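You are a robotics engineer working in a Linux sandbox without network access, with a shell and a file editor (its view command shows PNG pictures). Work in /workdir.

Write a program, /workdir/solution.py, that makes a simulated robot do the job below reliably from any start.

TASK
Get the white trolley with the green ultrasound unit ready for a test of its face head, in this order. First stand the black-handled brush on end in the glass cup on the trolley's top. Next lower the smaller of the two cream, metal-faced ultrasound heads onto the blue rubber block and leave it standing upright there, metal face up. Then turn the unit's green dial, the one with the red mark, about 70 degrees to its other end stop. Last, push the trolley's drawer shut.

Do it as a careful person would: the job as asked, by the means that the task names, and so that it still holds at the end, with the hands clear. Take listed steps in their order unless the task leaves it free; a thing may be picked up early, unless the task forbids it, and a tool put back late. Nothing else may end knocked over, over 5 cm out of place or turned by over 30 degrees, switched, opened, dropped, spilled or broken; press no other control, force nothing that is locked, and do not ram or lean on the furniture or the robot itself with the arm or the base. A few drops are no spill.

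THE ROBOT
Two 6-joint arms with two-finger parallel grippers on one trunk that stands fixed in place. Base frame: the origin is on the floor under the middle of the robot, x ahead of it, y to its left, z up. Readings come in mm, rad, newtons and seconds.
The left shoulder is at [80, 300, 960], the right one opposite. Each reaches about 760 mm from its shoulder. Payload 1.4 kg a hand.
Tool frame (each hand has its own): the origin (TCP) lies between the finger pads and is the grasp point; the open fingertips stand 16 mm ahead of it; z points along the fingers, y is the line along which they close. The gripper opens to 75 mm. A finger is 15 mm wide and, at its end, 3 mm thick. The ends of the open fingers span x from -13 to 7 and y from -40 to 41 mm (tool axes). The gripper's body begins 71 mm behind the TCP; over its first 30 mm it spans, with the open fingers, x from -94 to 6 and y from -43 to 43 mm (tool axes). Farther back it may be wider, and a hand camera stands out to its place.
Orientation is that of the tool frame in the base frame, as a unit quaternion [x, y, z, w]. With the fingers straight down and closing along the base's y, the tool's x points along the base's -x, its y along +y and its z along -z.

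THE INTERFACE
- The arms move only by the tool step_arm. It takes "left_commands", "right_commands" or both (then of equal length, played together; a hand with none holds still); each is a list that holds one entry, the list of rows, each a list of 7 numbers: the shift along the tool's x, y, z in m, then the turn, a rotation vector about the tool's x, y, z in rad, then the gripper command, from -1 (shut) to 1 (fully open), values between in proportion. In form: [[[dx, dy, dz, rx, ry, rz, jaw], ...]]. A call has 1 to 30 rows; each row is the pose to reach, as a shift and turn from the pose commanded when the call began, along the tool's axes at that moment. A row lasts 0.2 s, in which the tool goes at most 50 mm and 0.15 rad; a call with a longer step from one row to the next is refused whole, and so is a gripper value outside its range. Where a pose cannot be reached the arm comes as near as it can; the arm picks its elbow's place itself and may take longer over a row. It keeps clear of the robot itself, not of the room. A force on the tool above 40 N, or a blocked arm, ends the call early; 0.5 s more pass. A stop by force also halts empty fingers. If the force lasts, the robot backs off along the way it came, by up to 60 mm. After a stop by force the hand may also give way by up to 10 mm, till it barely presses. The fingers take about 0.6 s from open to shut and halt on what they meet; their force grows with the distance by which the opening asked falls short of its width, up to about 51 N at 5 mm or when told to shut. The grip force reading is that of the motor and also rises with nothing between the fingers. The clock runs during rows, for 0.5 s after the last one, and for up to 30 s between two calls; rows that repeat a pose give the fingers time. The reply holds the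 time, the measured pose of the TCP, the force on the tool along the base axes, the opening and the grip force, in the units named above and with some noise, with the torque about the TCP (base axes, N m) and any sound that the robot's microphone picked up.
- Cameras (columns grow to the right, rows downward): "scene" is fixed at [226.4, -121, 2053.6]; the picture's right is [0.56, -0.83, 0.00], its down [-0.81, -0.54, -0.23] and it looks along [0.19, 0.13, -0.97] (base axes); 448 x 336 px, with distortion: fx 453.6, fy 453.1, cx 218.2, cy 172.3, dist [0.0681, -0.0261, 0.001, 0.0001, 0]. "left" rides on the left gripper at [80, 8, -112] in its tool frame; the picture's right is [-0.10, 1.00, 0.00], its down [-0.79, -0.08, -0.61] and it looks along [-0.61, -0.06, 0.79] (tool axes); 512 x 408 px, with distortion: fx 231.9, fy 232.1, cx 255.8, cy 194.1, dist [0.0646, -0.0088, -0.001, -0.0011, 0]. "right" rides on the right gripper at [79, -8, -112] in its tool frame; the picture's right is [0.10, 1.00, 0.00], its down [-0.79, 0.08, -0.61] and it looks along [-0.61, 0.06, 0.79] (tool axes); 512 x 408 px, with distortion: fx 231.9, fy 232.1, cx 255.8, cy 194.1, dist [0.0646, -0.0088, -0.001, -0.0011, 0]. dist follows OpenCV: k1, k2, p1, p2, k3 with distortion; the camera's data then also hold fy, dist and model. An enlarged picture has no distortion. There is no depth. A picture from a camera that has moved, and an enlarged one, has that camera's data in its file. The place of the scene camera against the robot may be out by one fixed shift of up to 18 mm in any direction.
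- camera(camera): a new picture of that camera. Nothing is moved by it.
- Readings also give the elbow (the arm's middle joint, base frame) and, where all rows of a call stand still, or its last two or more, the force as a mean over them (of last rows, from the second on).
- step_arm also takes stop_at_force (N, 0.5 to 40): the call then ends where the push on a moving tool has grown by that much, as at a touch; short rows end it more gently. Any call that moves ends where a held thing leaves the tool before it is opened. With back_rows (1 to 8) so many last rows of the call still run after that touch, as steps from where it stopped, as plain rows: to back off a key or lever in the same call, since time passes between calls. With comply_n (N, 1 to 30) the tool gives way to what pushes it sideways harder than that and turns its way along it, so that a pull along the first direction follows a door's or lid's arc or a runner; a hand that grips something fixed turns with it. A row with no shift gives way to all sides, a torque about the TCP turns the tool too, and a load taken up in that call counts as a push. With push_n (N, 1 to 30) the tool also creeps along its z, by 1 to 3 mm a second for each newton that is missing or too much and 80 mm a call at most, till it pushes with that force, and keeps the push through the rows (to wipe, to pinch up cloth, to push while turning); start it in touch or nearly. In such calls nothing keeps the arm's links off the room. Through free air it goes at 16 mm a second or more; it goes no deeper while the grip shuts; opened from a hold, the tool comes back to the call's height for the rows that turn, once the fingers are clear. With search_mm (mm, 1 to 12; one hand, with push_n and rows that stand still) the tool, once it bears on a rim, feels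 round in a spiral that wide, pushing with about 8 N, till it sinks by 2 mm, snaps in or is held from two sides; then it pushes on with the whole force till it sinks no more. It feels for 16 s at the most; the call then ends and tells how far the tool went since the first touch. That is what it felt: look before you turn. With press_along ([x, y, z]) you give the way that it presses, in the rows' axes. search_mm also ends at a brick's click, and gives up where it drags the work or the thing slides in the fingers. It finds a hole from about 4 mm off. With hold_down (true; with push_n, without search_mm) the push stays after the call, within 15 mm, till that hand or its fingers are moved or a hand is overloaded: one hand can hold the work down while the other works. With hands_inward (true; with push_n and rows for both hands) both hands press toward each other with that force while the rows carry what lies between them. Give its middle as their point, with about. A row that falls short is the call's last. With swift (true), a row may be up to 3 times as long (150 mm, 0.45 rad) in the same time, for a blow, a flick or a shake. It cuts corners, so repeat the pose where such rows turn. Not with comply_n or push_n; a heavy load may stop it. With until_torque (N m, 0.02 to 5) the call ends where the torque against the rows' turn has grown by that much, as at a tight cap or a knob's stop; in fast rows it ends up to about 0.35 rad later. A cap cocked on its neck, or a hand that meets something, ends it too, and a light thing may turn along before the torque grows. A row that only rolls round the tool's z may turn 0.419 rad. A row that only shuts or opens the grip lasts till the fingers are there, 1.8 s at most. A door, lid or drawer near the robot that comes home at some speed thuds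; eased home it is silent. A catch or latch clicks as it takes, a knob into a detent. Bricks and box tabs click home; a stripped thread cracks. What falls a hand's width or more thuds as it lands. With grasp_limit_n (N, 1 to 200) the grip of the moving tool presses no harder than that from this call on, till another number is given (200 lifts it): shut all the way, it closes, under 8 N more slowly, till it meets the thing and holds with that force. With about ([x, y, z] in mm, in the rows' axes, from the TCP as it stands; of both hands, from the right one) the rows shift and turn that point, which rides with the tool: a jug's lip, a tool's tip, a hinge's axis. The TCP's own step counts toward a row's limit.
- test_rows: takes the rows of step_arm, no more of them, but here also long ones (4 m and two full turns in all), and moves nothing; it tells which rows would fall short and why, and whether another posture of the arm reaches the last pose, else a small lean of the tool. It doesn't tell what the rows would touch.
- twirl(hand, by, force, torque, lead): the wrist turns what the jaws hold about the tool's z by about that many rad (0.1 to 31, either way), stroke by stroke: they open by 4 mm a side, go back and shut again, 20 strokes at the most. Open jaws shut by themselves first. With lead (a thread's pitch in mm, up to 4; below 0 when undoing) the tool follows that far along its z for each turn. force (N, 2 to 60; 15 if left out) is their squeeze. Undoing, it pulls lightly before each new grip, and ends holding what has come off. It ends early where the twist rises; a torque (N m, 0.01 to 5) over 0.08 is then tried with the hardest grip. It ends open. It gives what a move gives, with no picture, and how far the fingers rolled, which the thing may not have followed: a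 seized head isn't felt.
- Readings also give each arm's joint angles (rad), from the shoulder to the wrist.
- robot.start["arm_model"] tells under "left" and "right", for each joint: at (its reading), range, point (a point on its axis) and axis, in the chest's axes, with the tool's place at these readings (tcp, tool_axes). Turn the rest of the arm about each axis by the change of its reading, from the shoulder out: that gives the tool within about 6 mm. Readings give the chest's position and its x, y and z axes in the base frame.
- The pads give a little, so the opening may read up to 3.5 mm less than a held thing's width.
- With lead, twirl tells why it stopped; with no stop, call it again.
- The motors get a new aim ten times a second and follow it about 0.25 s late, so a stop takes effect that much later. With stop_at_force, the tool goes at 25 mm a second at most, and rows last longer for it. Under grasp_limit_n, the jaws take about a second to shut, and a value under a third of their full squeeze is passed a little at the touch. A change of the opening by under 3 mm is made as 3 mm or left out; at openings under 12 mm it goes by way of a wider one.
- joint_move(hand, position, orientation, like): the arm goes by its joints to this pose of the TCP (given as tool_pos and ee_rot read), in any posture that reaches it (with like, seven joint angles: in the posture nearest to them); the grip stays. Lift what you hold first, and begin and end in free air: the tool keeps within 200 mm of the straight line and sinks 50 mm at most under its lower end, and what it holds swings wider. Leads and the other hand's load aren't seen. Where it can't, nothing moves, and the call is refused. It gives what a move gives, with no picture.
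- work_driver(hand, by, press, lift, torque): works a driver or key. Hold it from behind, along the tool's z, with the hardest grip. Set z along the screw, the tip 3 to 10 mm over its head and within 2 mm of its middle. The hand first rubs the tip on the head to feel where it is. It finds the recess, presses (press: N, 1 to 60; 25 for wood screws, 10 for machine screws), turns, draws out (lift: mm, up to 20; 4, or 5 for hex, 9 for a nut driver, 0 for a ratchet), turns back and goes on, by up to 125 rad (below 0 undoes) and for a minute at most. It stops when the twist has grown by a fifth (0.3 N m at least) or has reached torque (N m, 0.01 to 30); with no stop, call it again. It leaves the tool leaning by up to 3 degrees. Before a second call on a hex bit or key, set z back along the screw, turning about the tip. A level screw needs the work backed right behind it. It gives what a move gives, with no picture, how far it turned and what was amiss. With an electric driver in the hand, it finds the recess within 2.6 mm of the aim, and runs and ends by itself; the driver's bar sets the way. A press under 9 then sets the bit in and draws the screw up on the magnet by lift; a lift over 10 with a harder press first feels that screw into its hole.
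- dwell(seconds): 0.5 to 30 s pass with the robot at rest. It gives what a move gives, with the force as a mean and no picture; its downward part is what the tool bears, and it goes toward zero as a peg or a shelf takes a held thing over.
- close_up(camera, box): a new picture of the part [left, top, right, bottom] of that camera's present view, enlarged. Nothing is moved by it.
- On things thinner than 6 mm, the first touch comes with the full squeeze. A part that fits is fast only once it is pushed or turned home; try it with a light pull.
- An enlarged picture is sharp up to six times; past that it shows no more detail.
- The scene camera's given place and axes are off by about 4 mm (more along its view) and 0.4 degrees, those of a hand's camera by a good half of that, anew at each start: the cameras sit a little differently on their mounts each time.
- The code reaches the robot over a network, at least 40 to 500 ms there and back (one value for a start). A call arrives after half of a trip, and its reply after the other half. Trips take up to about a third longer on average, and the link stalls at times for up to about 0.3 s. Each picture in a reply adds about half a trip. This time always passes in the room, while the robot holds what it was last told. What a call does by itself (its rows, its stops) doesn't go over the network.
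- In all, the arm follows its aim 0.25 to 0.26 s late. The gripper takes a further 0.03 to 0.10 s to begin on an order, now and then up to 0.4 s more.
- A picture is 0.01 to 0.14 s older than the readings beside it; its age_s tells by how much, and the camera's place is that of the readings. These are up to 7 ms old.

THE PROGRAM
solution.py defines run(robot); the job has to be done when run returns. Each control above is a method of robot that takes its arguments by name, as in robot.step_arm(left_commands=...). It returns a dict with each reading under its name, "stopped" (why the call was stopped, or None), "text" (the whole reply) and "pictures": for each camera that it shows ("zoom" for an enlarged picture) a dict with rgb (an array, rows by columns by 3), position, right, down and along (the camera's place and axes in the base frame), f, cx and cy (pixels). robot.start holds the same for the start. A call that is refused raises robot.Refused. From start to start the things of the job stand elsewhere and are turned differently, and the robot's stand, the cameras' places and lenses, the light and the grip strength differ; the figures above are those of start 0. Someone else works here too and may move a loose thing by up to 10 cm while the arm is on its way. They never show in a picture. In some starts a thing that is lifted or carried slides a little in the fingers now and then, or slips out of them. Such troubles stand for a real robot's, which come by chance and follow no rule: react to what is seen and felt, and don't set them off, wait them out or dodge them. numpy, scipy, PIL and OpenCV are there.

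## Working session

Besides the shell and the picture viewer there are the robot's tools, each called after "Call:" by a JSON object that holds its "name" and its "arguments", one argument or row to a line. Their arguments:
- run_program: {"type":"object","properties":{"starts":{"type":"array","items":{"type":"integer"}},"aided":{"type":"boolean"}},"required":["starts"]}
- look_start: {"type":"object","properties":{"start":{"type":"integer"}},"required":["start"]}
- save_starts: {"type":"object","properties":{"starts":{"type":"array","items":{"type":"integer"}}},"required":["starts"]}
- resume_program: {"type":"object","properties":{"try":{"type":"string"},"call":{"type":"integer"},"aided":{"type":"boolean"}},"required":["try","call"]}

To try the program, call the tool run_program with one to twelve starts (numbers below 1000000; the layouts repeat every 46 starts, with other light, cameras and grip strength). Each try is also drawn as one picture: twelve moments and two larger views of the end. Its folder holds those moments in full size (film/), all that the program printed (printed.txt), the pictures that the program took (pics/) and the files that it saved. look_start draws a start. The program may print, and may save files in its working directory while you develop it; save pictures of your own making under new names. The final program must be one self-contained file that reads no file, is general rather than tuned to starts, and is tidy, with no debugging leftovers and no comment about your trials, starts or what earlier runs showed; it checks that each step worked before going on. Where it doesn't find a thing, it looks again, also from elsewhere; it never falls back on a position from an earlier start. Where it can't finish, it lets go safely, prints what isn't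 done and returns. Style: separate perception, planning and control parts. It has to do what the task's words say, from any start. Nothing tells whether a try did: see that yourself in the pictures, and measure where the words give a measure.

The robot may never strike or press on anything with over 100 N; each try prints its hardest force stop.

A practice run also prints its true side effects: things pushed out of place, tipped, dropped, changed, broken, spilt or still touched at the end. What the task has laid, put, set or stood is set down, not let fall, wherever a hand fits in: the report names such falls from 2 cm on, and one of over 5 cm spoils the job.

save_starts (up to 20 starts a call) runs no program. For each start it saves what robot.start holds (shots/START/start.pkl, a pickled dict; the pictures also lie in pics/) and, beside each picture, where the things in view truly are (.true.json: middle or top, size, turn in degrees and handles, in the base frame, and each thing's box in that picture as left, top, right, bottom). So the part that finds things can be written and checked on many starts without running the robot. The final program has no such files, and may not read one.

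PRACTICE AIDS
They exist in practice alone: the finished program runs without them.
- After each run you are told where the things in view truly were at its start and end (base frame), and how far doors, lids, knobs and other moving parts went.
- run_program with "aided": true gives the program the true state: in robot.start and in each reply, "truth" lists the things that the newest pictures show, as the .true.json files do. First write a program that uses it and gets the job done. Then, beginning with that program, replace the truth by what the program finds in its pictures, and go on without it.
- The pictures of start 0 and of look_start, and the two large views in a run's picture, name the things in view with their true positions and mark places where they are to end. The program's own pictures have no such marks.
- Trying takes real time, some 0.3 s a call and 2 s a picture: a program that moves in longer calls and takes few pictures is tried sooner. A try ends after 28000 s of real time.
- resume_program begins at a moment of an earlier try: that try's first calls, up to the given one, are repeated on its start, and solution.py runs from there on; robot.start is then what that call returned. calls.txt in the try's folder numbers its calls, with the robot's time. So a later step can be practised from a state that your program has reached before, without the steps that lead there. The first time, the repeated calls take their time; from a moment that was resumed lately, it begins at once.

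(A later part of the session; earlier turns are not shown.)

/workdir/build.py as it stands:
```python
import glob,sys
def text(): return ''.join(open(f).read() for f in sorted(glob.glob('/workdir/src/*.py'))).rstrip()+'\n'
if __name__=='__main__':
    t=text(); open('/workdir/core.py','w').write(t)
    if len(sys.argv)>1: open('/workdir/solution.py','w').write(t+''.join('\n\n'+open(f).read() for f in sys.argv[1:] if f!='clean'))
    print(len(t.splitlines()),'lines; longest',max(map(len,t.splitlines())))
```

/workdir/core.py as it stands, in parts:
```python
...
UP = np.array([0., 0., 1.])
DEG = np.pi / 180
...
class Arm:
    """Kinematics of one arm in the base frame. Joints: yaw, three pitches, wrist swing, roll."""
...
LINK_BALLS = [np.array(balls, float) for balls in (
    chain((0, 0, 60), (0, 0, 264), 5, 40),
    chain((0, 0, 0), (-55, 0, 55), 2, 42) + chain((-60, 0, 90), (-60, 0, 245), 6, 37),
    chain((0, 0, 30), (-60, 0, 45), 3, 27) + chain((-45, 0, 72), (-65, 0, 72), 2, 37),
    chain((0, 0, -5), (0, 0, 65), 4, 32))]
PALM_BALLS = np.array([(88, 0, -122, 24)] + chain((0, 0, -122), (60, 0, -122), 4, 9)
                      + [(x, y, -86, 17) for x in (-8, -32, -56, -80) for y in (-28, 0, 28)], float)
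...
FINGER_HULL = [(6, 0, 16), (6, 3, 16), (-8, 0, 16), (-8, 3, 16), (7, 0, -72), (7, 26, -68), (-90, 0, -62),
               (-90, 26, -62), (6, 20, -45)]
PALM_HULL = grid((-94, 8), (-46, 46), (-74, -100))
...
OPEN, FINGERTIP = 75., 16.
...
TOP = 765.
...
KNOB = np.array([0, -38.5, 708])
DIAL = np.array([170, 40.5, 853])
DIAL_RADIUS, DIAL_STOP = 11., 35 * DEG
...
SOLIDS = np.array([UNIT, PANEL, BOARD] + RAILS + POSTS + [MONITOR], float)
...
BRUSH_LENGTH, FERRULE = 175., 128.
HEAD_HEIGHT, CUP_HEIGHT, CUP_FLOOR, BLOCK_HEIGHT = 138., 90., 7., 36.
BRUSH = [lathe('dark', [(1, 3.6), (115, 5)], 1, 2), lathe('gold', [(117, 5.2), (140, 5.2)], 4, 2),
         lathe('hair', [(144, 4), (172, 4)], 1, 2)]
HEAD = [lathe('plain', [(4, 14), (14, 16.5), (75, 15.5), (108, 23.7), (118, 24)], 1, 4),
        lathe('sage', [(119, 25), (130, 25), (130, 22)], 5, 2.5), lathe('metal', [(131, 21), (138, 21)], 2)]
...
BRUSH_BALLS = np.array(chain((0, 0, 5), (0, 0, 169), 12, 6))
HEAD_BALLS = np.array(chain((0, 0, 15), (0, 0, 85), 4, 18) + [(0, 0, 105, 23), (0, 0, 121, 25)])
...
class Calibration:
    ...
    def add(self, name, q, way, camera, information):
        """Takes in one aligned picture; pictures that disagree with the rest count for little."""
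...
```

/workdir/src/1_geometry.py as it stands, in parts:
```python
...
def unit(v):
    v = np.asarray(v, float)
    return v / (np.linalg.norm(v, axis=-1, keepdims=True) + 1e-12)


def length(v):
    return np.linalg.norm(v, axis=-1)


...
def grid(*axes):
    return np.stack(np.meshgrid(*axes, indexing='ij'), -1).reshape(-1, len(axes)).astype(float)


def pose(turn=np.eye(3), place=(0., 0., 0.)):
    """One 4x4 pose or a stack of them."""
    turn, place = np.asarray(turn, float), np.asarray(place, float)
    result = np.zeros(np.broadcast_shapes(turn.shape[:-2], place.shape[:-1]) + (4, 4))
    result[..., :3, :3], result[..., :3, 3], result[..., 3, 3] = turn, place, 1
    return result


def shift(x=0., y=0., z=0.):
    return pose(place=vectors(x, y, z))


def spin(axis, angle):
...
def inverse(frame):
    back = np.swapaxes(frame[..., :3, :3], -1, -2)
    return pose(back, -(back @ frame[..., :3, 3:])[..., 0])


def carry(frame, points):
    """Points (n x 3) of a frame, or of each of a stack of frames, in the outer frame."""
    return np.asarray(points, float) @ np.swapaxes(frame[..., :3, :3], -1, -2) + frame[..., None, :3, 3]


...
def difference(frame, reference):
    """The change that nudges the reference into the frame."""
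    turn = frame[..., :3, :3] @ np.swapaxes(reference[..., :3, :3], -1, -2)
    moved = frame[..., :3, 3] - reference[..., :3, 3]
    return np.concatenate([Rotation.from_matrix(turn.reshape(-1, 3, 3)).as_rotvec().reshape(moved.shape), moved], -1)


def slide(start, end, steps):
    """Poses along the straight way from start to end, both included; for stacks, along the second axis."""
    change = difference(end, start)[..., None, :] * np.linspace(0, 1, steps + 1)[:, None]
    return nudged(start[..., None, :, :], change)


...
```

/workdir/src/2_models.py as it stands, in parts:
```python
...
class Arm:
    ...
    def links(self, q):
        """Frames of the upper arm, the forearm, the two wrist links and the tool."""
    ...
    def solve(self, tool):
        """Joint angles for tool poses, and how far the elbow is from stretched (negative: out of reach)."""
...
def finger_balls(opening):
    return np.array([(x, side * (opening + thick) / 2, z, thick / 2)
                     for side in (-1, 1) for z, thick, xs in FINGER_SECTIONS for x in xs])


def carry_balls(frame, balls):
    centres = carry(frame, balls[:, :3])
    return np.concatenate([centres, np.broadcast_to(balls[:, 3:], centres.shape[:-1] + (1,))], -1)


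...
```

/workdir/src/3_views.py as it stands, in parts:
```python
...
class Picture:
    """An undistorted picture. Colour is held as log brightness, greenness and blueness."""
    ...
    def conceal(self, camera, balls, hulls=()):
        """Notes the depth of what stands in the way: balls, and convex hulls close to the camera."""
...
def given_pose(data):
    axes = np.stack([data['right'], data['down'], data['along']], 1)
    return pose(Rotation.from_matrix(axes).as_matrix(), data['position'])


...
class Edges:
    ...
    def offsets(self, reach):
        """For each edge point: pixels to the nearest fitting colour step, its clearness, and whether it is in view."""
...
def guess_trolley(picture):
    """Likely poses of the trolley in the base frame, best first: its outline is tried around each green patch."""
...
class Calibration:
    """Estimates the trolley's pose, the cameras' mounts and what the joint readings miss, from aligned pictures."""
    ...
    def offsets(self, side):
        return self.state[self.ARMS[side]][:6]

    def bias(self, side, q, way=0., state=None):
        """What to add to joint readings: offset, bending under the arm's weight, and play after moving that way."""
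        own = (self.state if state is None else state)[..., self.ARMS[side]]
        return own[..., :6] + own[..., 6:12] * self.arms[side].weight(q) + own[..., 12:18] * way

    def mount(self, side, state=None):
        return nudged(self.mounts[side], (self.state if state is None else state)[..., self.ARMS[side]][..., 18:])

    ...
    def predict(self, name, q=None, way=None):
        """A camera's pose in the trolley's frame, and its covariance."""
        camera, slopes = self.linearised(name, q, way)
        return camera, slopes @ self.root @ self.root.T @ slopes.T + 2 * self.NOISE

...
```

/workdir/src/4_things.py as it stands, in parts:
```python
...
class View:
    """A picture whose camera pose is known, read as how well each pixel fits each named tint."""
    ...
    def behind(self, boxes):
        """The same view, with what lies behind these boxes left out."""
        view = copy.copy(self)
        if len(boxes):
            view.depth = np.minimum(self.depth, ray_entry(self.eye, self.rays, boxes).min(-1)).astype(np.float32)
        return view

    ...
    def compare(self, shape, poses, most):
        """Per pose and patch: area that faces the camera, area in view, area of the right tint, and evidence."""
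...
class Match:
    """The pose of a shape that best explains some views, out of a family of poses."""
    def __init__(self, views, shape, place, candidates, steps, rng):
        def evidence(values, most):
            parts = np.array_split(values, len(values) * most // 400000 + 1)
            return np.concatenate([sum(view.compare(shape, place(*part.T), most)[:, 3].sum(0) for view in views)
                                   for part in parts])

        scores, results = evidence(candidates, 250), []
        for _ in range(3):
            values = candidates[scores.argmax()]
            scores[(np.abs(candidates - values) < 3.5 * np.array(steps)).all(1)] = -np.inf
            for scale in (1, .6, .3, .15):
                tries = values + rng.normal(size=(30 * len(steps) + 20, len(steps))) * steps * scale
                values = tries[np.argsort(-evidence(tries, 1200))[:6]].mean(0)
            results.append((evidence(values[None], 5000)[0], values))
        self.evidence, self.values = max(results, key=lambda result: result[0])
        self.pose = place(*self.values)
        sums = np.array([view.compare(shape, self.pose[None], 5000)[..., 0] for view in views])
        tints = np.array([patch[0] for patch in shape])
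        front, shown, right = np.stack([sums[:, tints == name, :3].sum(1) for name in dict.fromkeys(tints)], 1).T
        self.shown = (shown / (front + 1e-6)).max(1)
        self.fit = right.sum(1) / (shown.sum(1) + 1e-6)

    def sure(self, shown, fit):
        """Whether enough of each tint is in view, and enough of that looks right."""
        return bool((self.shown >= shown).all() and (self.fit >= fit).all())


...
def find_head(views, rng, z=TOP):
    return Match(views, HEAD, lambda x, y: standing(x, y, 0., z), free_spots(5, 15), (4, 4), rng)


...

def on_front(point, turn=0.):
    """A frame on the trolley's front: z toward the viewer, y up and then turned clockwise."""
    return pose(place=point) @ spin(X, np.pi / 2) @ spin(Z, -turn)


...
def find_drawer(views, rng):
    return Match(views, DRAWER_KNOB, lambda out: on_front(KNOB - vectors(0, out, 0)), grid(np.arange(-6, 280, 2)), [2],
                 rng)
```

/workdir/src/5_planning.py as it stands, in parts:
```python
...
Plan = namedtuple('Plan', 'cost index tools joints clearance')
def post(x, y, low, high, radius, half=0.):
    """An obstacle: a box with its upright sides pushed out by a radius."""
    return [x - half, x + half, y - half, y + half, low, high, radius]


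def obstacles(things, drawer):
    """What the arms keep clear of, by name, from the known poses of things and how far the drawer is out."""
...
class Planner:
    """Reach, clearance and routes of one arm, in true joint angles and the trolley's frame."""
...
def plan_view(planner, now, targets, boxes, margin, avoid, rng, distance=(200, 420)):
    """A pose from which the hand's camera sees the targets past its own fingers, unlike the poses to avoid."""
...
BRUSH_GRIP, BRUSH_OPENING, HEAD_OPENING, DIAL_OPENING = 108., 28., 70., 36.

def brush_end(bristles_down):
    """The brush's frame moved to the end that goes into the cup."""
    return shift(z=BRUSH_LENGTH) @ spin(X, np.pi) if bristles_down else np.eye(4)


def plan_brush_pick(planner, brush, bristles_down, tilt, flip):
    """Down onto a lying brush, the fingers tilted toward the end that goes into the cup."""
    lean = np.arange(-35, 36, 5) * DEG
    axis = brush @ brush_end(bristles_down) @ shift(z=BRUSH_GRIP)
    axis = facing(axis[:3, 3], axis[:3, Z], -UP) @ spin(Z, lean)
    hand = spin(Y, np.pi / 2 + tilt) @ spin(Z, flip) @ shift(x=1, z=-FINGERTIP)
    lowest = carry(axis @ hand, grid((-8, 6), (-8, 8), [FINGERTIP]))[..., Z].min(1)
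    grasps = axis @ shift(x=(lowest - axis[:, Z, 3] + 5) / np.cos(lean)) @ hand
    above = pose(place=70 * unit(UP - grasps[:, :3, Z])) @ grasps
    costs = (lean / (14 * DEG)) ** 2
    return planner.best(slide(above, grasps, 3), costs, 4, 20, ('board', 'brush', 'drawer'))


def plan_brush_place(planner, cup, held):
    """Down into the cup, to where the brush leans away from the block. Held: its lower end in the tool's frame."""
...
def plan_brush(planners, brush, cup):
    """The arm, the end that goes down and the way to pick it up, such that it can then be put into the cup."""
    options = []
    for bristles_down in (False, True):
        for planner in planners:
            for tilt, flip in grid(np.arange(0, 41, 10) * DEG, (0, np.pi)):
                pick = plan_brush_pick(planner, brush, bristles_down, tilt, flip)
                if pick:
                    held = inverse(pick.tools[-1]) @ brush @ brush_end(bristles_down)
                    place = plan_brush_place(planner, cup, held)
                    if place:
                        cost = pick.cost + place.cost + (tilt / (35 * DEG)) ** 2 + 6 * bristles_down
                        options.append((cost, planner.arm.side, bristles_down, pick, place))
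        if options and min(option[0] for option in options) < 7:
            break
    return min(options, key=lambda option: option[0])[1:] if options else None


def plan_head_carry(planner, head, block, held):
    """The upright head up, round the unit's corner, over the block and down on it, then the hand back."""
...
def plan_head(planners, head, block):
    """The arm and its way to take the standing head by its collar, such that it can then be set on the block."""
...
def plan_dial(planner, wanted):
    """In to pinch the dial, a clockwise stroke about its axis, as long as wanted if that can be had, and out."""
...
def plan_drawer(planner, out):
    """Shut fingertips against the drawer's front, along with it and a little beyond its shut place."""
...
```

```bash
cd /workdir; python - <<'E'
s=open('src/4_things.py').read()
s=s.replace("""            return np.concatenate([sum(view.compare(shape, place(*part.T), most)[:, 3].sum(0) for view in views)
                                   for part in parts])
""","""            return np.concatenate([weights @ [view.compare(shape, place(*part.T), most)[:, 3].sum(0) for view in views]
                                   for part in parts])
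""")
s=s.replace("""        scores, results = evidence(candidates, 250), []""","""        middle = place(*candidates.T)[:, :3, 3].mean(0)
        weights = np.array([1 / (1 + (length(view.eye - middle) / 350) ** 2) for view in views])
        scores, results = evidence(candidates, 250), []""")
s=s.replace("self.fit = right.sum(1) / (shown.sum(1) + 1e-6)","self.fit = right @ weights / (shown @ weights + 1e-6)")
s=s.replace('''def on_front(point''','''def find_held(views, shape, tool, held, rng):
    """A thing between the fingers, which may have slid along the pads and pivoted on them."""
    def place(x, y, z, turn):
        return tool @ shift(x, y, z + 8) @ spin(Y, turn) @ shift(z=-8) @ held

    candidates = grid(np.arange(-24, 25, 4), [0], np.arange(-8, 25, 4), np.arange(-30, 31, 3) * DEG)
    return Match(views, shape, place, candidates, (3, 1, 3, 2 * DEG), rng)


def find_standing_brush(views, cup, bristles_down, rng):
    """The brush with one end on the cup's floor."""
    def place(x, y, lean_x, lean_y):
        return cup @ shift(x, y, CUP_FLOOR + 2) @ spin(Y, lean_x) @ spin(X, -lean_y) @ brush_end(bristles_down)

    leans = grid(*[np.arange(-36, 37, 3) * DEG] * 2)
    candidates = np.concatenate([np.c_[-k * unit(leans), leans] for k in (10, 22)])
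    return Match(views, BRUSH, place, candidates, (4, 4, 2 * DEG, 2 * DEG), rng)


def brush_end(bristles_down):
    """The brush's frame moved to the end that goes into the cup."""
    return shift(z=BRUSH_LENGTH) @ spin(X, np.pi) if bristles_down else np.eye(4)


def on_front(point''')
open('src/4_things.py','w').write(s)
s=open('src/5_planning.py').read()
a=s.index('def brush_end'); b=s.index('def plan_brush_pick')
s=s[:a]+s[b:]
s=s.replace("options.append((cost, planner.arm.side, bristles_down, pick, place))","options.append((cost, planner.arm.side, (bristles_down, tilt, flip), pick, place))")
open('src/5_planning.py','w').write(s)
E
cat > src/6_control.py <<'E'
# ======================================================================================================================
# Control
# ======================================================================================================================

class Trouble(Exception):
    """A step can't be finished."""


class Setback(Exception):
    """An attempt at a step went wrong; another may follow."""


class Hand:
    """Moves one arm along true joint angles, allowing for what its readings miss and for its friction."""
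    FRICTION = np.array([0.2, 0.5, 0.48, 0.34, 0.38, 0.3]) * DEG
    ROW = np.array([0.14] * 3 + [46.] * 3)

    def __init__(self, robot, side, readings):
        self.robot, self.side, self.readings, self.arm = robot, side, readings, Arm(side)
        self.calibration, self.load = None, np.zeros((0, 4))
        self.way, self.trim, self.opening, self.moves = np.zeros(6), np.zeros(6), OPEN, 0
        self.aim, self.aim_known = self.read(), False

    def read_tool(self):
        turn = Rotation.from_quat(self.readings[self.side + '_ee_rot']).as_matrix()
        return pose(turn, self.readings[self.side + '_tool_pos'])

    def read(self):
        return self.arm.solve(self.read_tool())[0]

    def width(self):
        return self.readings[self.side + '_grip_width']

    def joints(self):
        return self.read() + self.calibration.bias(self.side, self.read(), self.way)

    def tool(self):
        return inverse(self.calibration.trolley()) @ self.arm.tool(self.joints())

    def command(self, q, way):
        """The aim that brings the arm to rest at true angles q when it arrives moving that way."""
        read = q - self.calibration.bias(self.side, q - self.calibration.offsets(self.side), way)
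        return np.clip(read + self.FRICTION * way + self.trim, self.arm.low + 0.005, self.arm.high - 0.005)

    def play(self, aims, **options):
        """Sends aims as rows. A stop leaves the arm's aim unknown and is a setback."""
        for first in range(0, len(aims), 30):
            steps = inverse(self.arm.tool(self.aim)) @ self.arm.tool(np.array(aims[first:first + 30]))
            jaw = np.full(len(steps), 2 * self.opening / OPEN - 1)
            rows = np.c_[steps[:, :3, 3] / 1000, Rotation.from_matrix(steps[:, :3, :3]).as_rotvec(), jaw]
            reply = self.robot.step_arm(**{self.side + '_commands': [rows.tolist()]}, **options)
            self.readings.update(reply)
            self.aim, self.moves = aims[first:first + 30][-1], self.moves + 1
            if reply['stopped']:
                self.aim, self.aim_known, self.trim = self.read(), False, np.zeros(6)
                raise Setback(f'the {self.side} arm was stopped: {reply["stopped"]}')

    def rows(self, aims, pace):
        """Rows along a fine line of aims, eased in and out; pace 1 is the fastest that a row allows."""
        tools = self.arm.tool(aims)
        steps = difference(tools[1:], tools[:-1]) / self.ROW
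        effort = np.max([length(steps[:, :3]), length(steps[:, 3:]), np.abs(np.diff(aims, axis=0)).max(1) / 0.16], 0)
        done = np.r_[0, np.cumsum(effort + 1e-9)]
        count = int(done[-1] / pace) + 3
        speed = np.minimum(np.minimum(np.arange(count) + 1, count - np.arange(count)) / 2, 1)
        return list(np.stack([np.interp(np.cumsum(speed) / speed.sum() * done[-1], done, a) for a in aims.T], 1))

    def follow(self, waypoints, pace, corners=False, **options):
        """Moves through true joint waypoints, slowing down at each if they are corners."""
        rows, before, aim = [], self.joints(), self.aim
        for leg in np.reshape(waypoints, (-1, 1, 6)) if corners else [waypoints]:
            points = np.r_[[before], leg]
            fine = np.concatenate([np.linspace(a, b, int(np.abs(b - a).max() / 0.01) + 3)[1:]
                                   for a, b in zip(points, points[1:])])
            ways = []
            for q in fine:
                self.way, before = np.clip(self.way + (q - before) / (0.1 * DEG), -1, 1), q
                ways.append(self.way)
            aims = self.command(fine, np.array(ways))
            rows += self.rows(np.concatenate([np.linspace(aim, aims[0], 5), aims]), pace)
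            aim = aims[-1]
        self.play(rows + [aim], **options)

    def settle(self, q, tolerance):
        """Corrects the aim until the tool is at true angles q."""
        for _ in range(4):
            miss = difference(self.arm.tool(q), self.arm.tool(self.joints()))
            if length(miss[3:]) < tolerance and length(miss[:3]) < tolerance * 0.6 * DEG:
                break
            error = q - self.joints()
            way = np.where(np.abs(error) > 0.06 * DEG, np.sign(error), self.way)
            self.trim = np.clip(self.trim + np.where(way == self.way, 0.9, 0.3) * error, -3 * DEG, 3 * DEG)
            self.way = way
            self.play(self.rows(np.linspace(self.aim, self.command(q, way), 5), 0.5))

    def line(self, goal, pace, tolerance=None, **options):
        """Moves the tool straight to a pose in the trolley's frame, or through several."""
        stops = np.concatenate([[self.tool()], np.reshape(goal, (-1, 4, 4))])
        tools = np.concatenate([slide(a, b, 8)[1:] for a, b in zip(stops, stops[1:])])
        q, bend = self.arm.solve(self.calibration.trolley() @ tools)
        if bend.min() < -0.02 or np.abs(np.diff(np.r_[[self.joints()], q], axis=0)).max() > 0.5:
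            raise Setback(f'the {self.side} arm cannot go straight there')
        self.follow(q, pace, **options)
        if tolerance:
            self.settle(q[-1], tolerance)

    def grip(self, opening, force=None):
        self.opening = opening
        self.play([self.aim] * 3, **({'grasp_limit_n': force} if force else {}))
        return self.width()

    def rise(self):
        """From the start: up and back, away from whatever is under the fingers."""
        tool = self.read_tool()
        self.play(self.rows(self.arm.solve(slide(tool, shift(x=-80, z=130) @ tool, 20))[0], 0.6))

    def restate_aim(self):
        """Gives the arm its present aim as an absolute pose, since rows count from the aim."""
        if not self.aim_known:
            tool = self.arm.tool(self.aim)
            try:
                self.readings.update(self.robot.joint_move(
                    hand=self.side, position=tool[:3, 3].tolist(),
                    orientation=Rotation.from_matrix(tool[:3, :3]).as_quat().tolist(),
                    like=list(self.readings[self.side + '_joint angles'])))
            except self.robot.Refused:
                return
            self.aim_known, self.moves = True, self.moves + 1

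    def body(self, forearm_only=False):
        """The balls that make up the arm, in the trolley's frame."""
        back = inverse(self.calibration.trolley())
        parts = LINK_BALLS + ([] if forearm_only else [np.r_[PALM_BALLS, finger_balls(self.width())]])
        return np.concatenate([carry_balls(back @ link, b) for link, b in zip(self.arm.links(self.joints()), parts)])


class Eyes:
    """Takes pictures, keeps the calibration up with them and turns them into views."""

    def __init__(self, robot, hands, rng):
        self.robot, self.hands, self.rng = robot, hands, rng
        self.lenses = robot.start['pictures']
        self.mounts = {side: inverse(hand.read_tool()) @ given_pose(self.lenses[side]) for side, hand in hands.items()}
        self.mounts['scene'] = given_pose(self.lenses['scene'])
        self.calibration, self.placed, self.white, self.aligned = None, {}, {}, dict.fromkeys(self.mounts, 0)

    def state(self, name):
        return (None, None) if name == 'scene' else (self.hands[name].read(), self.hands[name].way)

    def window(self, name, camera, point, span):
        """The box of the camera's picture that holds all within span of a point; None if the point is outside."""
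        lens, local = self.lenses[name], carry(inverse(camera), [point])[0]
        size, slope = np.array(lens['rgb'].shape[1::-1]), local[:2] / max(local[Z], 1)
        bent = 1 + np.polyval(np.r_[lens.get('dist', [0, 0])[1::-1], 0], min(slope @ slope, 3))
        middle = slope * bent * lens['f'] + (lens['cx'], lens['cy'])
        if local[Z] < 40 or (np.abs(middle - size / 2) > size * 0.62).any():
            return None
        half = size * np.clip(span * lens['f'] / local[Z] / size[1] * np.hypot(1, length(slope)), 1 / 12, 0.5)
        middle = np.clip(middle, half, size - half)
        return np.r_[middle - half, middle + half].round().astype(int).tolist()

    def shoot(self, name, box=None):
        box = box or [0, 0, *self.lenses[name]['rgb'].shape[1::-1]]
        return Picture(self.robot.close_up(camera=name, box=box)['pictures']['zoom'])

    def mask(self, name, picture, camera):
        """Marks what the robot itself hides."""
        picture.conceal(camera, np.concatenate([hand.body(side == name) for side, hand in self.hands.items()]))
        if name != 'scene':
            finger = np.array(FINGER_HULL) + (0, self.hands[name].width() / 2, 0)
            picture.conceal(self.calibration.mount(name), np.zeros((0, 4)), [PALM_HULL, finger, finger * (1, -1, 1)])

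    def use(self, trolley):
        self.calibration = Calibration(trolley, {side: hand.arm for side, hand in self.hands.items()}, self.mounts)
        for hand in self.hands.values():
            hand.calibration = self.calibration

    def fit(self, name, picture):
        """Aligns a picture with the trolley; a good fit adds to the calibration."""
        guess, doubt = self.calibration.predict(name, *self.state(name))
        self.mask(name, picture, guess)
        camera, information, count, share = align(picture, guess, doubt, self.rng)
        good = count > 25 and share > 0.42
        if good:
            self.calibration.add(name, *self.state(name), camera, information)
            self.aligned[name] += 1
        return (camera if good else guess), count * good

    def find_trolley(self):
        wide, found = self.shoot('scene'), []
        for trolley in guess_trolley(wide):
            self.use(trolley)
            wide.cover[:] = 1e4
            camera, count = self.fit('scene', wide)
            found.append((count, self.calibration.trolley()))
        count, trolley = max(found, key=lambda entry: entry[0], default=(0, None))
        if count:
            self.use(trolley)
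            camera = self.calibration.predict('scene')[0]
            picture = self.shoot('scene', self.window('scene', camera, (0, 130, 900), 360))
            camera, _ = self.fit('scene', picture)
            self.placed['scene'], self.white['scene'] = (0, camera), View(picture, camera).white
        return count > 0

    def view(self, name, point, span):
        """A fresh view of the surroundings of a point, or None if this camera isn't turned there."""
        moves = 0 if name == 'scene' else self.hands[name].moves
        box = self.window(name, self.calibration.predict(name, *self.state(name))[0], point, span)
        if box is None:
            return None
        if self.placed.get(name, [None])[0] != moves:
            picture = self.shoot(name)
            camera, count = self.fit(name, picture)
            if not self.aligned[name]:
                return None
            view = View(picture, camera, self.white.get(name))
            self.placed[name], self.white[name] = (moves, camera), view.white
            if box[2] - box[0] > 0.6 * picture.size[0]:
                return view
        picture, camera = self.shoot(name, box), self.placed[name][1]
        self.mask(name, picture, camera)
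        return View(picture, camera, self.white[name])

    def views(self, point, span, names=('left', 'right', 'scene')):
        return [view for view in (self.view(name, point, span) for name in names) if view]


E
cat > src/7_job.py <<'E'
# ======================================================================================================================
# The job
# ======================================================================================================================

STRIP = np.array([[-230, 200, 850], [-230, 100, 805], [-190, 10, 890], [-190, 10, 790]])
LEDGE = np.array([[-120, 20, 770], [0, 20, 770], [120, 20, 770], [230, 20, 770]])
LOOKS = {'head': (find_head, (0, .3, .2), (.6, .6, .5)), 'block': (find_block, .3, .75),
         'cup': (find_cup, (.35, 0), (.6, 0)), 'brush': (find_lying_brush, (.25, .5, 0), (.6, .35, 0))}
HEIGHTS = {'head': 90, 'block': 30, 'cup': 60, 'brush': 100}


class Job:
    def __init__(self, robot):
        self.rng, readings = np.random.default_rng(0), dict(robot.start)
        self.hands = {side: Hand(robot, side, readings) for side in ('left', 'right')}
        self.eyes = Eyes(robot, self.hands, self.rng)
        self.things, self.drawer, self.stood = {}, 150., {side: [] for side in self.hands}
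        self.bristles_down = False

    # ---- moving about

    def other(self, hand):
        return self.hands['left' if hand.side == 'right' else 'right']

    def planner(self, hand, opening=None, alone=False, also=np.zeros((0, 4))):
        others = np.r_[np.zeros((0, 4)) if alone else self.other(hand).body()[::2], also]
        room = obstacles(self.things, self.drawer)
        if 'head' not in self.things and not len(hand.load):
            room['unseen'] = [[-280, 280, -15, 260, TOP, TOP + HEAD_HEIGHT, 0]]
        return Planner(hand.arm, self.eyes.calibration, room, others, hand.width() if opening is None else opening,
                       hand.load)

    def margin(self, hand):
        return (55, 35, 25)[min(self.eyes.aligned[hand.side], 2)]

    def travel(self, hand, goal, pace=0.85):
        hand.restate_aim()
        planner = self.planner(hand)
        for margin in (self.margin(hand), self.margin(hand) - 12):
            route = planner.route(hand.joints(), goal, margin, self.rng)
            if route is not None:
                hand.trim = np.zeros(6)
                return hand.follow(route[1:], pace, corners=True)
        raise Setback(f'no way for the {hand.side} arm')

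    def sights(self, but=None):
        """Boxes round the known things, as they block the view."""
        sizes = {'head': (20, HEAD_HEIGHT), 'block': (42, BLOCK_HEIGHT), 'cup': (26, CUP_HEIGHT)}
        return [post(*frame[:3, 3], frame[Z, 3] + sizes[name][1], 0, sizes[name][0])[:6]
                for name, frame in self.things.items() if name != but and name in sizes]

    def take_post(self, hand, targets, but=None, also=np.zeros((0, 4)), fresh=True, distance=(200, 420)):
        """Brings a hand to where its camera sees the targets."""
        plan = plan_view(self.planner(hand, also=also), hand.joints(), np.array(targets, float),
                         np.r_[SOLIDS, np.reshape(self.sights(but), (-1, 6))], self.margin(hand) + 5,
                         self.stood[hand.side][-4:] if fresh else [], self.rng, distance)
        if plan:
            self.stood[hand.side].append(plan.joints[0])
            self.travel(hand, plan.joints[0])
        return plan is not None

    def stand_by(self, hand, plans, targets):
        """Puts the other hand out of the way of these plans, where it can watch the targets."""
        planner = self.planner(hand)
        swept = np.concatenate([planner.body(plan.joints[[0, -2]])[:, ::4].reshape(-1, 4) for plan in plans])
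        self.take_post(self.other(hand), targets, also=swept + [0, 0, 0, 15], fresh=False, distance=(300, 560))

    # ---- looking

    def middle(self, name):
        return carry(self.things[name], [(0, 0, HEIGHTS[name])])[0]

    def spot(self, name, views):
        finder, shown, fit = LOOKS[name]
        match = finder([view.behind(self.sights(name)) for view in views], self.rng) if views else None
        if match and match.sure(shown, fit):
            self.things[name] = match.pose
            return True
        return False

    def locate(self, name):
        """Finds a thing afresh, from other places too if need be."""
        for attempt in range(6):
            targets = [self.middle(name)] if name in self.things else LEDGE if name == 'brush' else STRIP
            if self.spot(name, self.eyes.views(np.mean(targets, 0), 170 if attempt < 2 else 300)):
                return self.things[name]
            free = [hand for hand in self.hands.values() if not len(hand.load)]
            self.take_post(free[attempt % len(free)], targets, name)
        raise Trouble(f'the {name} was not found')

    def measure(self, finder, point, span, shown, fit, hand):
        """Reads a part of the trolley, from other places too if need be."""
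        for attempt in range(4):
            views = [view.behind(self.sights()) for view in self.eyes.views(point, span)]
            match = finder(views, self.rng) if views else None
            if match and match.sure(shown, fit):
                return match
            self.take_post(hand, [point], distance=(160, 350))
        raise Trouble('a part of the trolley could not be seen')

    def read_dial(self, hand):
        return self.measure(find_dial, DIAL, 40, (.5, .9), (.7, .45), hand).values[2]

    def read_drawer(self, hand):
        self.drawer = self.measure(find_drawer, KNOB - (0, self.drawer, 0), 130, .6, .7, hand).values[0]
        return self.drawer

    def survey(self):
        """Finds the trolley, lets each arm learn its errors from several views of it, and finds the things."""
        for hand in self.hands.values():
            hand.rise()
        if not self.eyes.find_trolley():
            raise Trouble('the trolley was not found')
        views = []
        for hand in self.hands.values():
            for targets in [np.r_[STRIP[2:], LEDGE], STRIP, LEDGE] * 2:
                if self.eyes.aligned[hand.side] < 3 and self.take_post(hand, targets, distance=(220, 520)):
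                    views += self.eyes.views(targets.mean(0), 1000, [hand.side])
                    self.spot('head', views)
        for name in LOOKS:
            if not self.spot(name, views):
                self.locate(name)
        match = find_drawer(views, self.rng)
        if match.sure(.6, .7):
            self.drawer = match.values[0]

    # ---- the steps

    def close_in(self, hand, name, pick, replan, gaps):
        """Comes up to a thing in stages, looking at it anew from each; returns the grasp for where it now is."""
        self.travel(hand, pick.joints[0])
        for gap in gaps:
            before = self.things[name]
            if not self.spot(name, self.eyes.views(self.middle(name), 170, [hand.side])):
                raise Setback(f'the {name} is not where it was')
            change = difference(self.things[name], before)
            if length(carry(self.things[name], [(0, 0, 110)]) - carry(before, [(0, 0, 110)]))[0] > 12 or length(change[:3]) > 8 * DEG:
                raise Setback(f'the {name} has been moved')
            pick = replan(pick, before)
            if gap:
                hand.line(slide(pick[-1], pick[0], 100)[gap], 0.35, 1.2)
        return pick

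    def check_hold(self, hand, name, low, high):
        if not low < hand.width() < high:
            raise Setback(f'the {name} is not in the fingers')

    def stand_brush(self):
        brush, cup = self.locate('brush'), self.things['cup']
        planners = [self.planner(hand, BRUSH_OPENING, alone=True) for hand in self.hands.values()]
        plan = plan_brush(planners, brush, cup)
        if not plan:
            raise Trouble('the brush is out of reach')
        side, manner, pick, place = plan
        hand, self.bristles_down = self.hands[side], manner[0]
        self.stand_by(hand, [pick, place], [self.middle('cup'), self.middle('cup') + 90 * UP])
        hand.grip(BRUSH_OPENING)

        def replan(tools, before):
            better = plan_brush_pick(self.planner(hand), self.things['brush'], *manner)
            return better.tools if better else self.things['brush'] @ inverse(before) @ getattr(tools, 'tools', tools)

        tools = self.close_in(hand, 'brush', pick, replan, (25, 0))
        hand.line(shift(z=-4) @ tools[-1], 0.15)
        hand.grip(0, 30)
        self.check_hold(hand, 'brush', 4, 14)
        held = inverse(tools[-1]) @ self.things.pop('brush')
        hand.load = carry_balls(held, BRUSH_BALLS)
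        hand.line([shift(z=8) @ tools[-1], tools[0]], 0.3)
        self.check_hold(hand, 'brush', 4, 14)
        end = brush_end(self.bristles_down)
        place = plan_brush_place(self.planner(hand, BRUSH_OPENING), self.things['cup'], held @ end)
        if not place:
            raise Trouble('the cup is out of reach')
        self.travel(hand, place.joints[0], 0.5)
        self.check_hold(hand, 'brush', 4, 14)
        self.spot('cup', self.eyes.views(self.middle('cup'), 170))
        match = find_held(self.eyes.views(hand.tool()[:3, 3], 130), BRUSH, hand.tool(), held, self.rng)
        if match.sure((.3, 0, 0), (.6, 0, 0)):
            held = inverse(hand.tool()) @ match.pose
        hand.load = carry_balls(held, BRUSH_BALLS)
        place = plan_brush_place(self.planner(hand, BRUSH_OPENING), self.things['cup'], held @ end)
        if not place:
            raise Trouble('the cup is out of reach')
        self.travel(hand, place.joints[0], 0.4)
        hand.settle(place.joints[0], 2)
        hand.line(place.tools[-2], 0.25, 2.5)
        hand.grip(BRUSH_OPENING + 10)
        hand.load = np.zeros((0, 4))
        hand.line(place.tools[-1], 0.3)
        match = find_standing_brush(self.eyes.views(self.middle('cup') + 50 * UP, 150), self.things['cup'], self.bristles_down, self.rng)
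        self.things['brush'] = match.pose
        if not match.sure((.2, 0, 0), (.4, 0, 0)):
            raise Setback('the brush is not standing in the cup')

    def set_head(self):
        head, block = self.locate('head'), self.things['block']
        plan = plan_head([self.planner(hand, HEAD_OPENING, alone=True) for hand in self.hands.values()], head, block)
        if not plan:
            raise Trouble('the head is out of reach')
        side, pick, place = plan
        hand = self.hands[side]
        self.stand_by(hand, [pick, place], [self.middle('head'), self.middle('block') + 10 * UP])
        hand.grip(HEAD_OPENING)
        tools = self.close_in(hand, 'head', pick, lambda t, before: self.things['head'] @ inverse(before) @ getattr(t, 'tools', t), (50, 0))
        hand.line(tools[-1], 0.25, 1.2)
        hand.grip(0, 35)
        self.check_hold(hand, 'head', 42, 54)
        head = self.things.pop('head')
        held = inverse(tools[-1]) @ head
        hand.load = carry_balls(held, HEAD_BALLS)
        place = plan_head_carry(self.planner(hand, HEAD_OPENING), head, self.things['block'], held)
        if not place:
            raise Trouble('the block is out of reach')
        hand.line(place.tools[1], 0.25)
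        self.check_hold(hand, 'head', 42, 54)
        hand.line(place.tools[2:4], 0.3, 2)
        self.check_hold(hand, 'head', 42, 54)
        views = self.eyes.views(hand.tool()[:3, 3] - 60 * UP, 150)
        match = find_held(views, HEAD, hand.tool(), held, self.rng)
        hand.line(shift(z=-3) @ place.tools[4], 0.12)
        hand.grip(HEAD_OPENING)
        hand.load = np.zeros((0, 4))
        hand.line(hand.tool() @ shift(z=-75), 0.3)
        match = find_head(self.eyes.views(place.tools[4][:3, 3] - 40 * UP, 150), self.rng, TOP + BLOCK_HEIGHT)
        self.things['head'] = match.pose
        if not match.sure(*LOOKS['head'][1:]):
            raise Setback('the head is not standing on the block')

    def turn_dial(self):
        plans = [(plan_dial(self.planner(hand, DIAL_OPENING, alone=True), 2 * DIAL_STOP + 18 * DEG), hand)
                 for hand in self.hands.values()]
        plans = [entry for entry in plans if entry[0]]
        if not plans:
            raise Trouble('the dial is out of reach')
        plan, hand = min(plans, key=lambda entry: entry[0].cost)
        self.stand_by(hand, [plan], [DIAL])
        hand.grip(DIAL_OPENING)
        self.travel(hand, plan.joints[0])
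        self.read_dial(hand)
        hand.line(plan.tools[1] @ shift(z=-20), 0.3, 1.2)
        self.eyes.views(DIAL, 1000, [hand.side])
        hand.line(plan.tools[1], 0.15, 1.2)
        hand.grip(0, 30)
        self.check_hold(hand, 'dial', 16, 26)
        hand.line(plan.tools[2:-1], 0.5)
        hand.grip(DIAL_OPENING)
        hand.line(plan.tools[-1], 0.25)
        if self.read_dial(hand) < DIAL_STOP - 8 * DEG:
            raise Setback('the dial is not at its stop')

    def shut_drawer(self):
        out, self.drawer = self.drawer, 0.
        plans = [(plan_drawer(self.planner(hand, 0, alone=True), out), hand) for hand in self.hands.values()]
        plans, self.drawer = [entry for entry in plans if entry[0]], out
        if not plans:
            raise Trouble('the drawer is out of reach')
        plan, hand = min(plans, key=lambda entry: entry[0].cost)
        self.stand_by(hand, [plan], [KNOB])
        hand.grip(0, 20)
        self.travel(hand, plan.joints[0])
        beyond = 6
        for _ in range(5):
            hand.line(shift(y=beyond) @ plan.tools[-1], 0.25)
            short = plan.tools[-1][Y, 3] - hand.tool()[Y, 3]
            if short < 1:
                break
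            beyond += min(short + 3, 15)
        hand.line(shift(y=-50) @ plan.tools[-1], 0.3)
        self.drawer = 0.
        if self.read_drawer(hand) > 4:
            raise Setback('the drawer is not shut')

    def let_go(self):
        for hand in self.hands.values():
            if hand.opening < 1:
                hand.grip(BRUSH_OPENING if hand.width() < 20 else OPEN)
                hand.load = np.zeros((0, 4))
                hand.line(hand.tool() @ shift(z=-50), 0.3)


def run(robot):
    job = Job(robot)
    steps = [('find the things', job.survey), ('stand the brush in the cup', job.stand_brush),
             ('set the face head on the block', job.set_head), ('turn the dial', job.turn_dial),
             ('shut the drawer', job.shut_drawer)]
    try:
        while steps:
            for attempt in range(3):
                try:
                    steps[0][1]()
                    break
                except Setback as setback:
                    print(f'{steps[0][0]}: {setback}')
                    job.let_go()
            else:
                raise Trouble('no attempt worked')
            steps.pop(0)
        print('The job is done.')
    except (Trouble, Setback, robot.Refused) as trouble:
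        print(f'Stopped: {trouble}. Not done:', '; '.join(name for name, _ in steps))
E
cat > harness.py <<'E'
# ---------------- development harness (not part of the final program)
import pickle, sys, time, traceback
np.set_printoptions(precision=1, suppress=True, linewidth=200)
_LOG = open('log.txt', 'w'); _REC = []; _S = dict(n=0, truth={}, job=None, pics=0)
_NAMES = {'mask brush': 'brush', 'stick cup': 'cup', 'face ultrasound head': 'head', 'test block': 'block'}
def _log(*a):
    print('[%d]' % _S['n'], *a, file=_LOG, flush=True)
def _short(v):
    if isinstance(v, Plan): return 'Plan(c%.1f clr%.0f p%s z%s)' % (v.cost, v.clearance, v.tools[-1][:3, 3], v.tools[-1][:3, 2] * 100)
    if isinstance(v, Match): return 'Match(v%s p%s z%s s%s f%s)' % (np.round(v.values, 2).tolist(), v.pose[:3, 3], v.pose[:3, 2] * 100, (v.shown * 100).astype(int), (v.fit * 100).astype(int))
    if isinstance(v, tuple): return '(' + ', '.join(_short(x) for x in v) + ')'
    if isinstance(v, np.ndarray) and v.shape == (4, 4): return 'T%s' % v[:3, 3]
    if isinstance(v, np.ndarray) and v.size > 8: return 'array%s' % (v.shape,)
    if isinstance(v, float): return '%.2f' % v
    return str(v)[:150]
def _truth(reply):
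    for t in reply.get('truth') or []:
        if t['name'] == 'white trolley drawer' and 'F' not in _S:
            v = -unit(t['axis']); _S['F'] = pose(np.stack([[v[1], -v[0], 0], v, UP], 1), np.r_[np.array(t['centre'][:2]) + v[:2] * (t['now'] - 100), 0])
    for t in reply.get('truth') or []:
        if 'F' not in _S: break
        if t['name'] in _NAMES:
            val = (tuple(carry(inverse(_S['F']), [t['centre']])[0].round().astype(int).tolist()), round(t.get('yaw', 0) - np.arctan2(_S['F'][1, 0], _S['F'][0, 0]) / DEG), t.get('tilt'))
        elif 'now' in t: val = t['now']
        else: continue
        if _S['truth'].get(t['name']) != val: _log('      TRUE', t['name'], val)
        _S['truth'][t['name']] = val
class _Proxy:
    def __init__(self, robot):
        self._r = robot; self.start = robot.start; self.Refused = robot.Refused; _REC.append(('start', {}, robot.start)); _truth(robot.start)
    def __getattr__(self, name):
        def call(**kw):
            try: r = getattr(self._r, name)(**kw)
            except self.Refused as e:
                _log('REFUSED', name, e); raise
            _S['n'] += 1
            if name == 'close_up':
                _S['pics'] += 1; _log('   pic', _S['pics'], kw['camera'], kw['box'])
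            elif r.get('stopped') or 'sound' in r.get('text', '').lower() or 'hear' in r.get('text', '').lower(): _log('   REPLY', r.get('stopped'), [l for l in r['text'].splitlines() if not l.startswith(('left_', 'right_', 'time'))])
            _REC.append((name, kw, {k: v for k, v in r.items()})); _truth(r)
            return r
        return call
def _trace(owner, name, after=None):
    f = owner[name] if isinstance(owner, dict) else getattr(owner, name)
    def g(*a, **k):
        t0 = time.time(); r = f(*a, **k)
        _log(name, after(r, *a, **k) if after else _short(r), '%.1fs' % (time.time() - t0) if time.time() - t0 > 2 else '')
        return r
    if isinstance(owner, dict): owner[name] = g
    else: setattr(owner, name, g)
    return g
def _at(h, goal=None):
    T = h.tool(); e = '' if goal is None else 'miss %s %s' % (difference(T, goal)[3:], difference(T, goal)[:3] / DEG)
    return '%s at %s %s w%.1f F%s' % (h.side, T[:3, 3], e, h.width(), np.array(h.readings[h.side + '_wrist_force']))
for _n in [n for n in list(globals()) if n.startswith('find_') or n in ('plan_brush', 'plan_head', 'plan_dial', 'plan_drawer', 'plan_view')]:
    _g = _trace(globals(), _n)
    for _k, _v in list(globals().get('LOOKS', {}).items()):
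        if _v[0].__name__ == _n: LOOKS[_k] = (_g,) + tuple(_v[1:])
_trace(Hand, 'line', lambda r, h, goal, *a, **k: _at(h, np.reshape(goal, (-1, 4, 4))[-1]))
_trace(Hand, 'settle', lambda r, h, q, *a: _at(h, inverse(h.calibration.trolley()) @ h.arm.tool(q)) + ' trim %s' % (h.trim / DEG))
_trace(Hand, 'grip', lambda r, h, *a, **k: '%s ' % (a,) + _at(h))
_trace(Job, 'travel', lambda r, j, h, q, *a, **k: _at(h, inverse(h.calibration.trolley()) @ h.arm.tool(q)) + ' dq %s' % ((h.joints() - q) / DEG * h.way))
_align = align
def align(picture, guess, doubt, rng):
    r = _align(picture, guess, doubt, rng); e = difference(r[0], guess); _log('   align n%d f%.2f' % r[2:], e[:3] / DEG, e[3:]); return r
_run = run
def run(robot):
    import builtins
    _print = builtins.print
    def both(*a, **k):
        if 'file' not in k: _log('PRINT', *a)
        _print(*a, **k)
    globals()['print'] = both
    t0 = time.time()
    try: _run(_Proxy(robot))
    except Exception: both(traceback.format_exc()[-900:])
    both('calls', _S['n'], 'pics', _S['pics'], '%.0fs' % (time.time() - t0))
    pickle.dump(_REC, open('rec.pkl', 'wb'))
E
python build.py harness.py; python -c "import solution"; rm -f log.txt
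```

```text
1510 lines; longest 140
```

Call:
{"name": "run_program", "arguments": {
  "starts": [2],
  "aided": true
}}

```text
start 2: the program ran to its end; ended at 76 s after 35 calls; force stops 0; side effects: mask brush is still touched; picture: runs/008_start2/film.png
truly, at the start (base frame, mm): mask brush middle [566.0, -178.0, 770.0], turned -51.0 degrees; stick cup middle [483.0, 163.0, 810.0], turned -136.0 degrees; face ultrasound head middle [378.0, 11.0, 834.0], turned -135.0 degrees; test block middle [410.0, 99.0, 783.0], turned -135.0 degrees; ultrasound unit head dial middle [660.0, -217.0, 853.0], turned to 0.0 degrees (shut 0.0, open 70.0); white trolley drawer middle [505.0, -131.0, 671.0], slid to 100.0 (shut 0.0, open 270.0); lip wands box middle [548.0, 244.0, 796.0], turned -45.0 degrees; ultrasound unit start button middle [578.0, -122.0, 857.0], slid to -0.0 (shut 0.0, open 2.0); ultrasound unit power button middle [479.0, -23.0, 857.0], slid to -0.0 (shut 0.0, open 2.0); gel pad sachet middle [556.0, -191.0, 651.0], turned -42.0 degrees; gel pad sachet middle [489.0, -124.0, 651.0], turned -46.0 degrees; ultrasound unit cord middle [687.0, 255.0, 763.0]; gel pad sachet middle [624.0, -259.0, 651.0], turned -42.0 degrees; eye shield middle [426.0, 32.0, 654.0], turned -49.0 degrees; body ultrasound head middle [598.0, 124.0, 1106.0], turned -135.0 degrees; eye shield middle [379.0, -18.0, 654.0], turned -41.0 degrees
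truly, at the end (base frame, mm): mask brush middle [560.0, -192.0, 837.0], turned -51.0 degrees; stick cup middle [483.0, 163.0, 810.0], turned -136.0 degrees; face ultrasound head middle [378.0, 11.0, 834.0], turned -135.0 degrees; test block middle [410.0, 99.0, 783.0], turned -135.0 degrees; ultrasound unit head dial middle [660.0, -217.0, 853.0], turned to 0.0 degrees (shut 0.0, open 70.0); white trolley drawer middle [505.0, -131.0, 671.0], slid to 100.0 (shut 0.0, open 270.0); ultrasound unit start button middle [578.0, -122.0, 857.0], slid to -0.0 (shut 0.0, open 2.0); gel pad sachet middle [556.0, -191.0, 651.0], turned -42.0 degrees; ultrasound unit power button middle [479.0, -23.0, 857.0], slid to -0.0 (shut 0.0, open 2.0); gel pad sachet middle [624.0, -259.0, 651.0], turned -42.0 degrees; ultrasound unit middle [672.0, -28.0, 979.0], turned -45.0 degrees; gel pad sachet middle [489.0, -124.0, 651.0], turned -46.0 degrees; eye shield middle [379.0, -18.0, 654.0], turned -41.0 degrees; body ultrasound head middle [598.0, 124.0, 1106.0], turned -135.0 degrees; lip wands box middle [548.0, 244.0, 796.0], turned -45.0 degrees
truly, parts that move: ultrasound unit head dial turns from 0 (shut) to 70 (open) degrees: 0 at the start, 0 to 0 on the way, 0 at the end; white trolley drawer slides from 0 (shut) to 270 (open) mm: 100 at the start, 100 to 100 on the way, 100 at the end; ultrasound unit start button slides from 0 (shut) to 2 (open) mm: -0 at the start, -0 to -0 on the way, -0 at the end; ultrasound unit power button slides from 0 (shut) to 2 (open) mm: -0 at the start, -0 to -0 on the way, -0 at the end
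Stopped: the cup is out of reach. Not done: stand the brush in the cup; set the face head on the block; turn the dial; shut the drawer
calls 35 pics 13 118s
```

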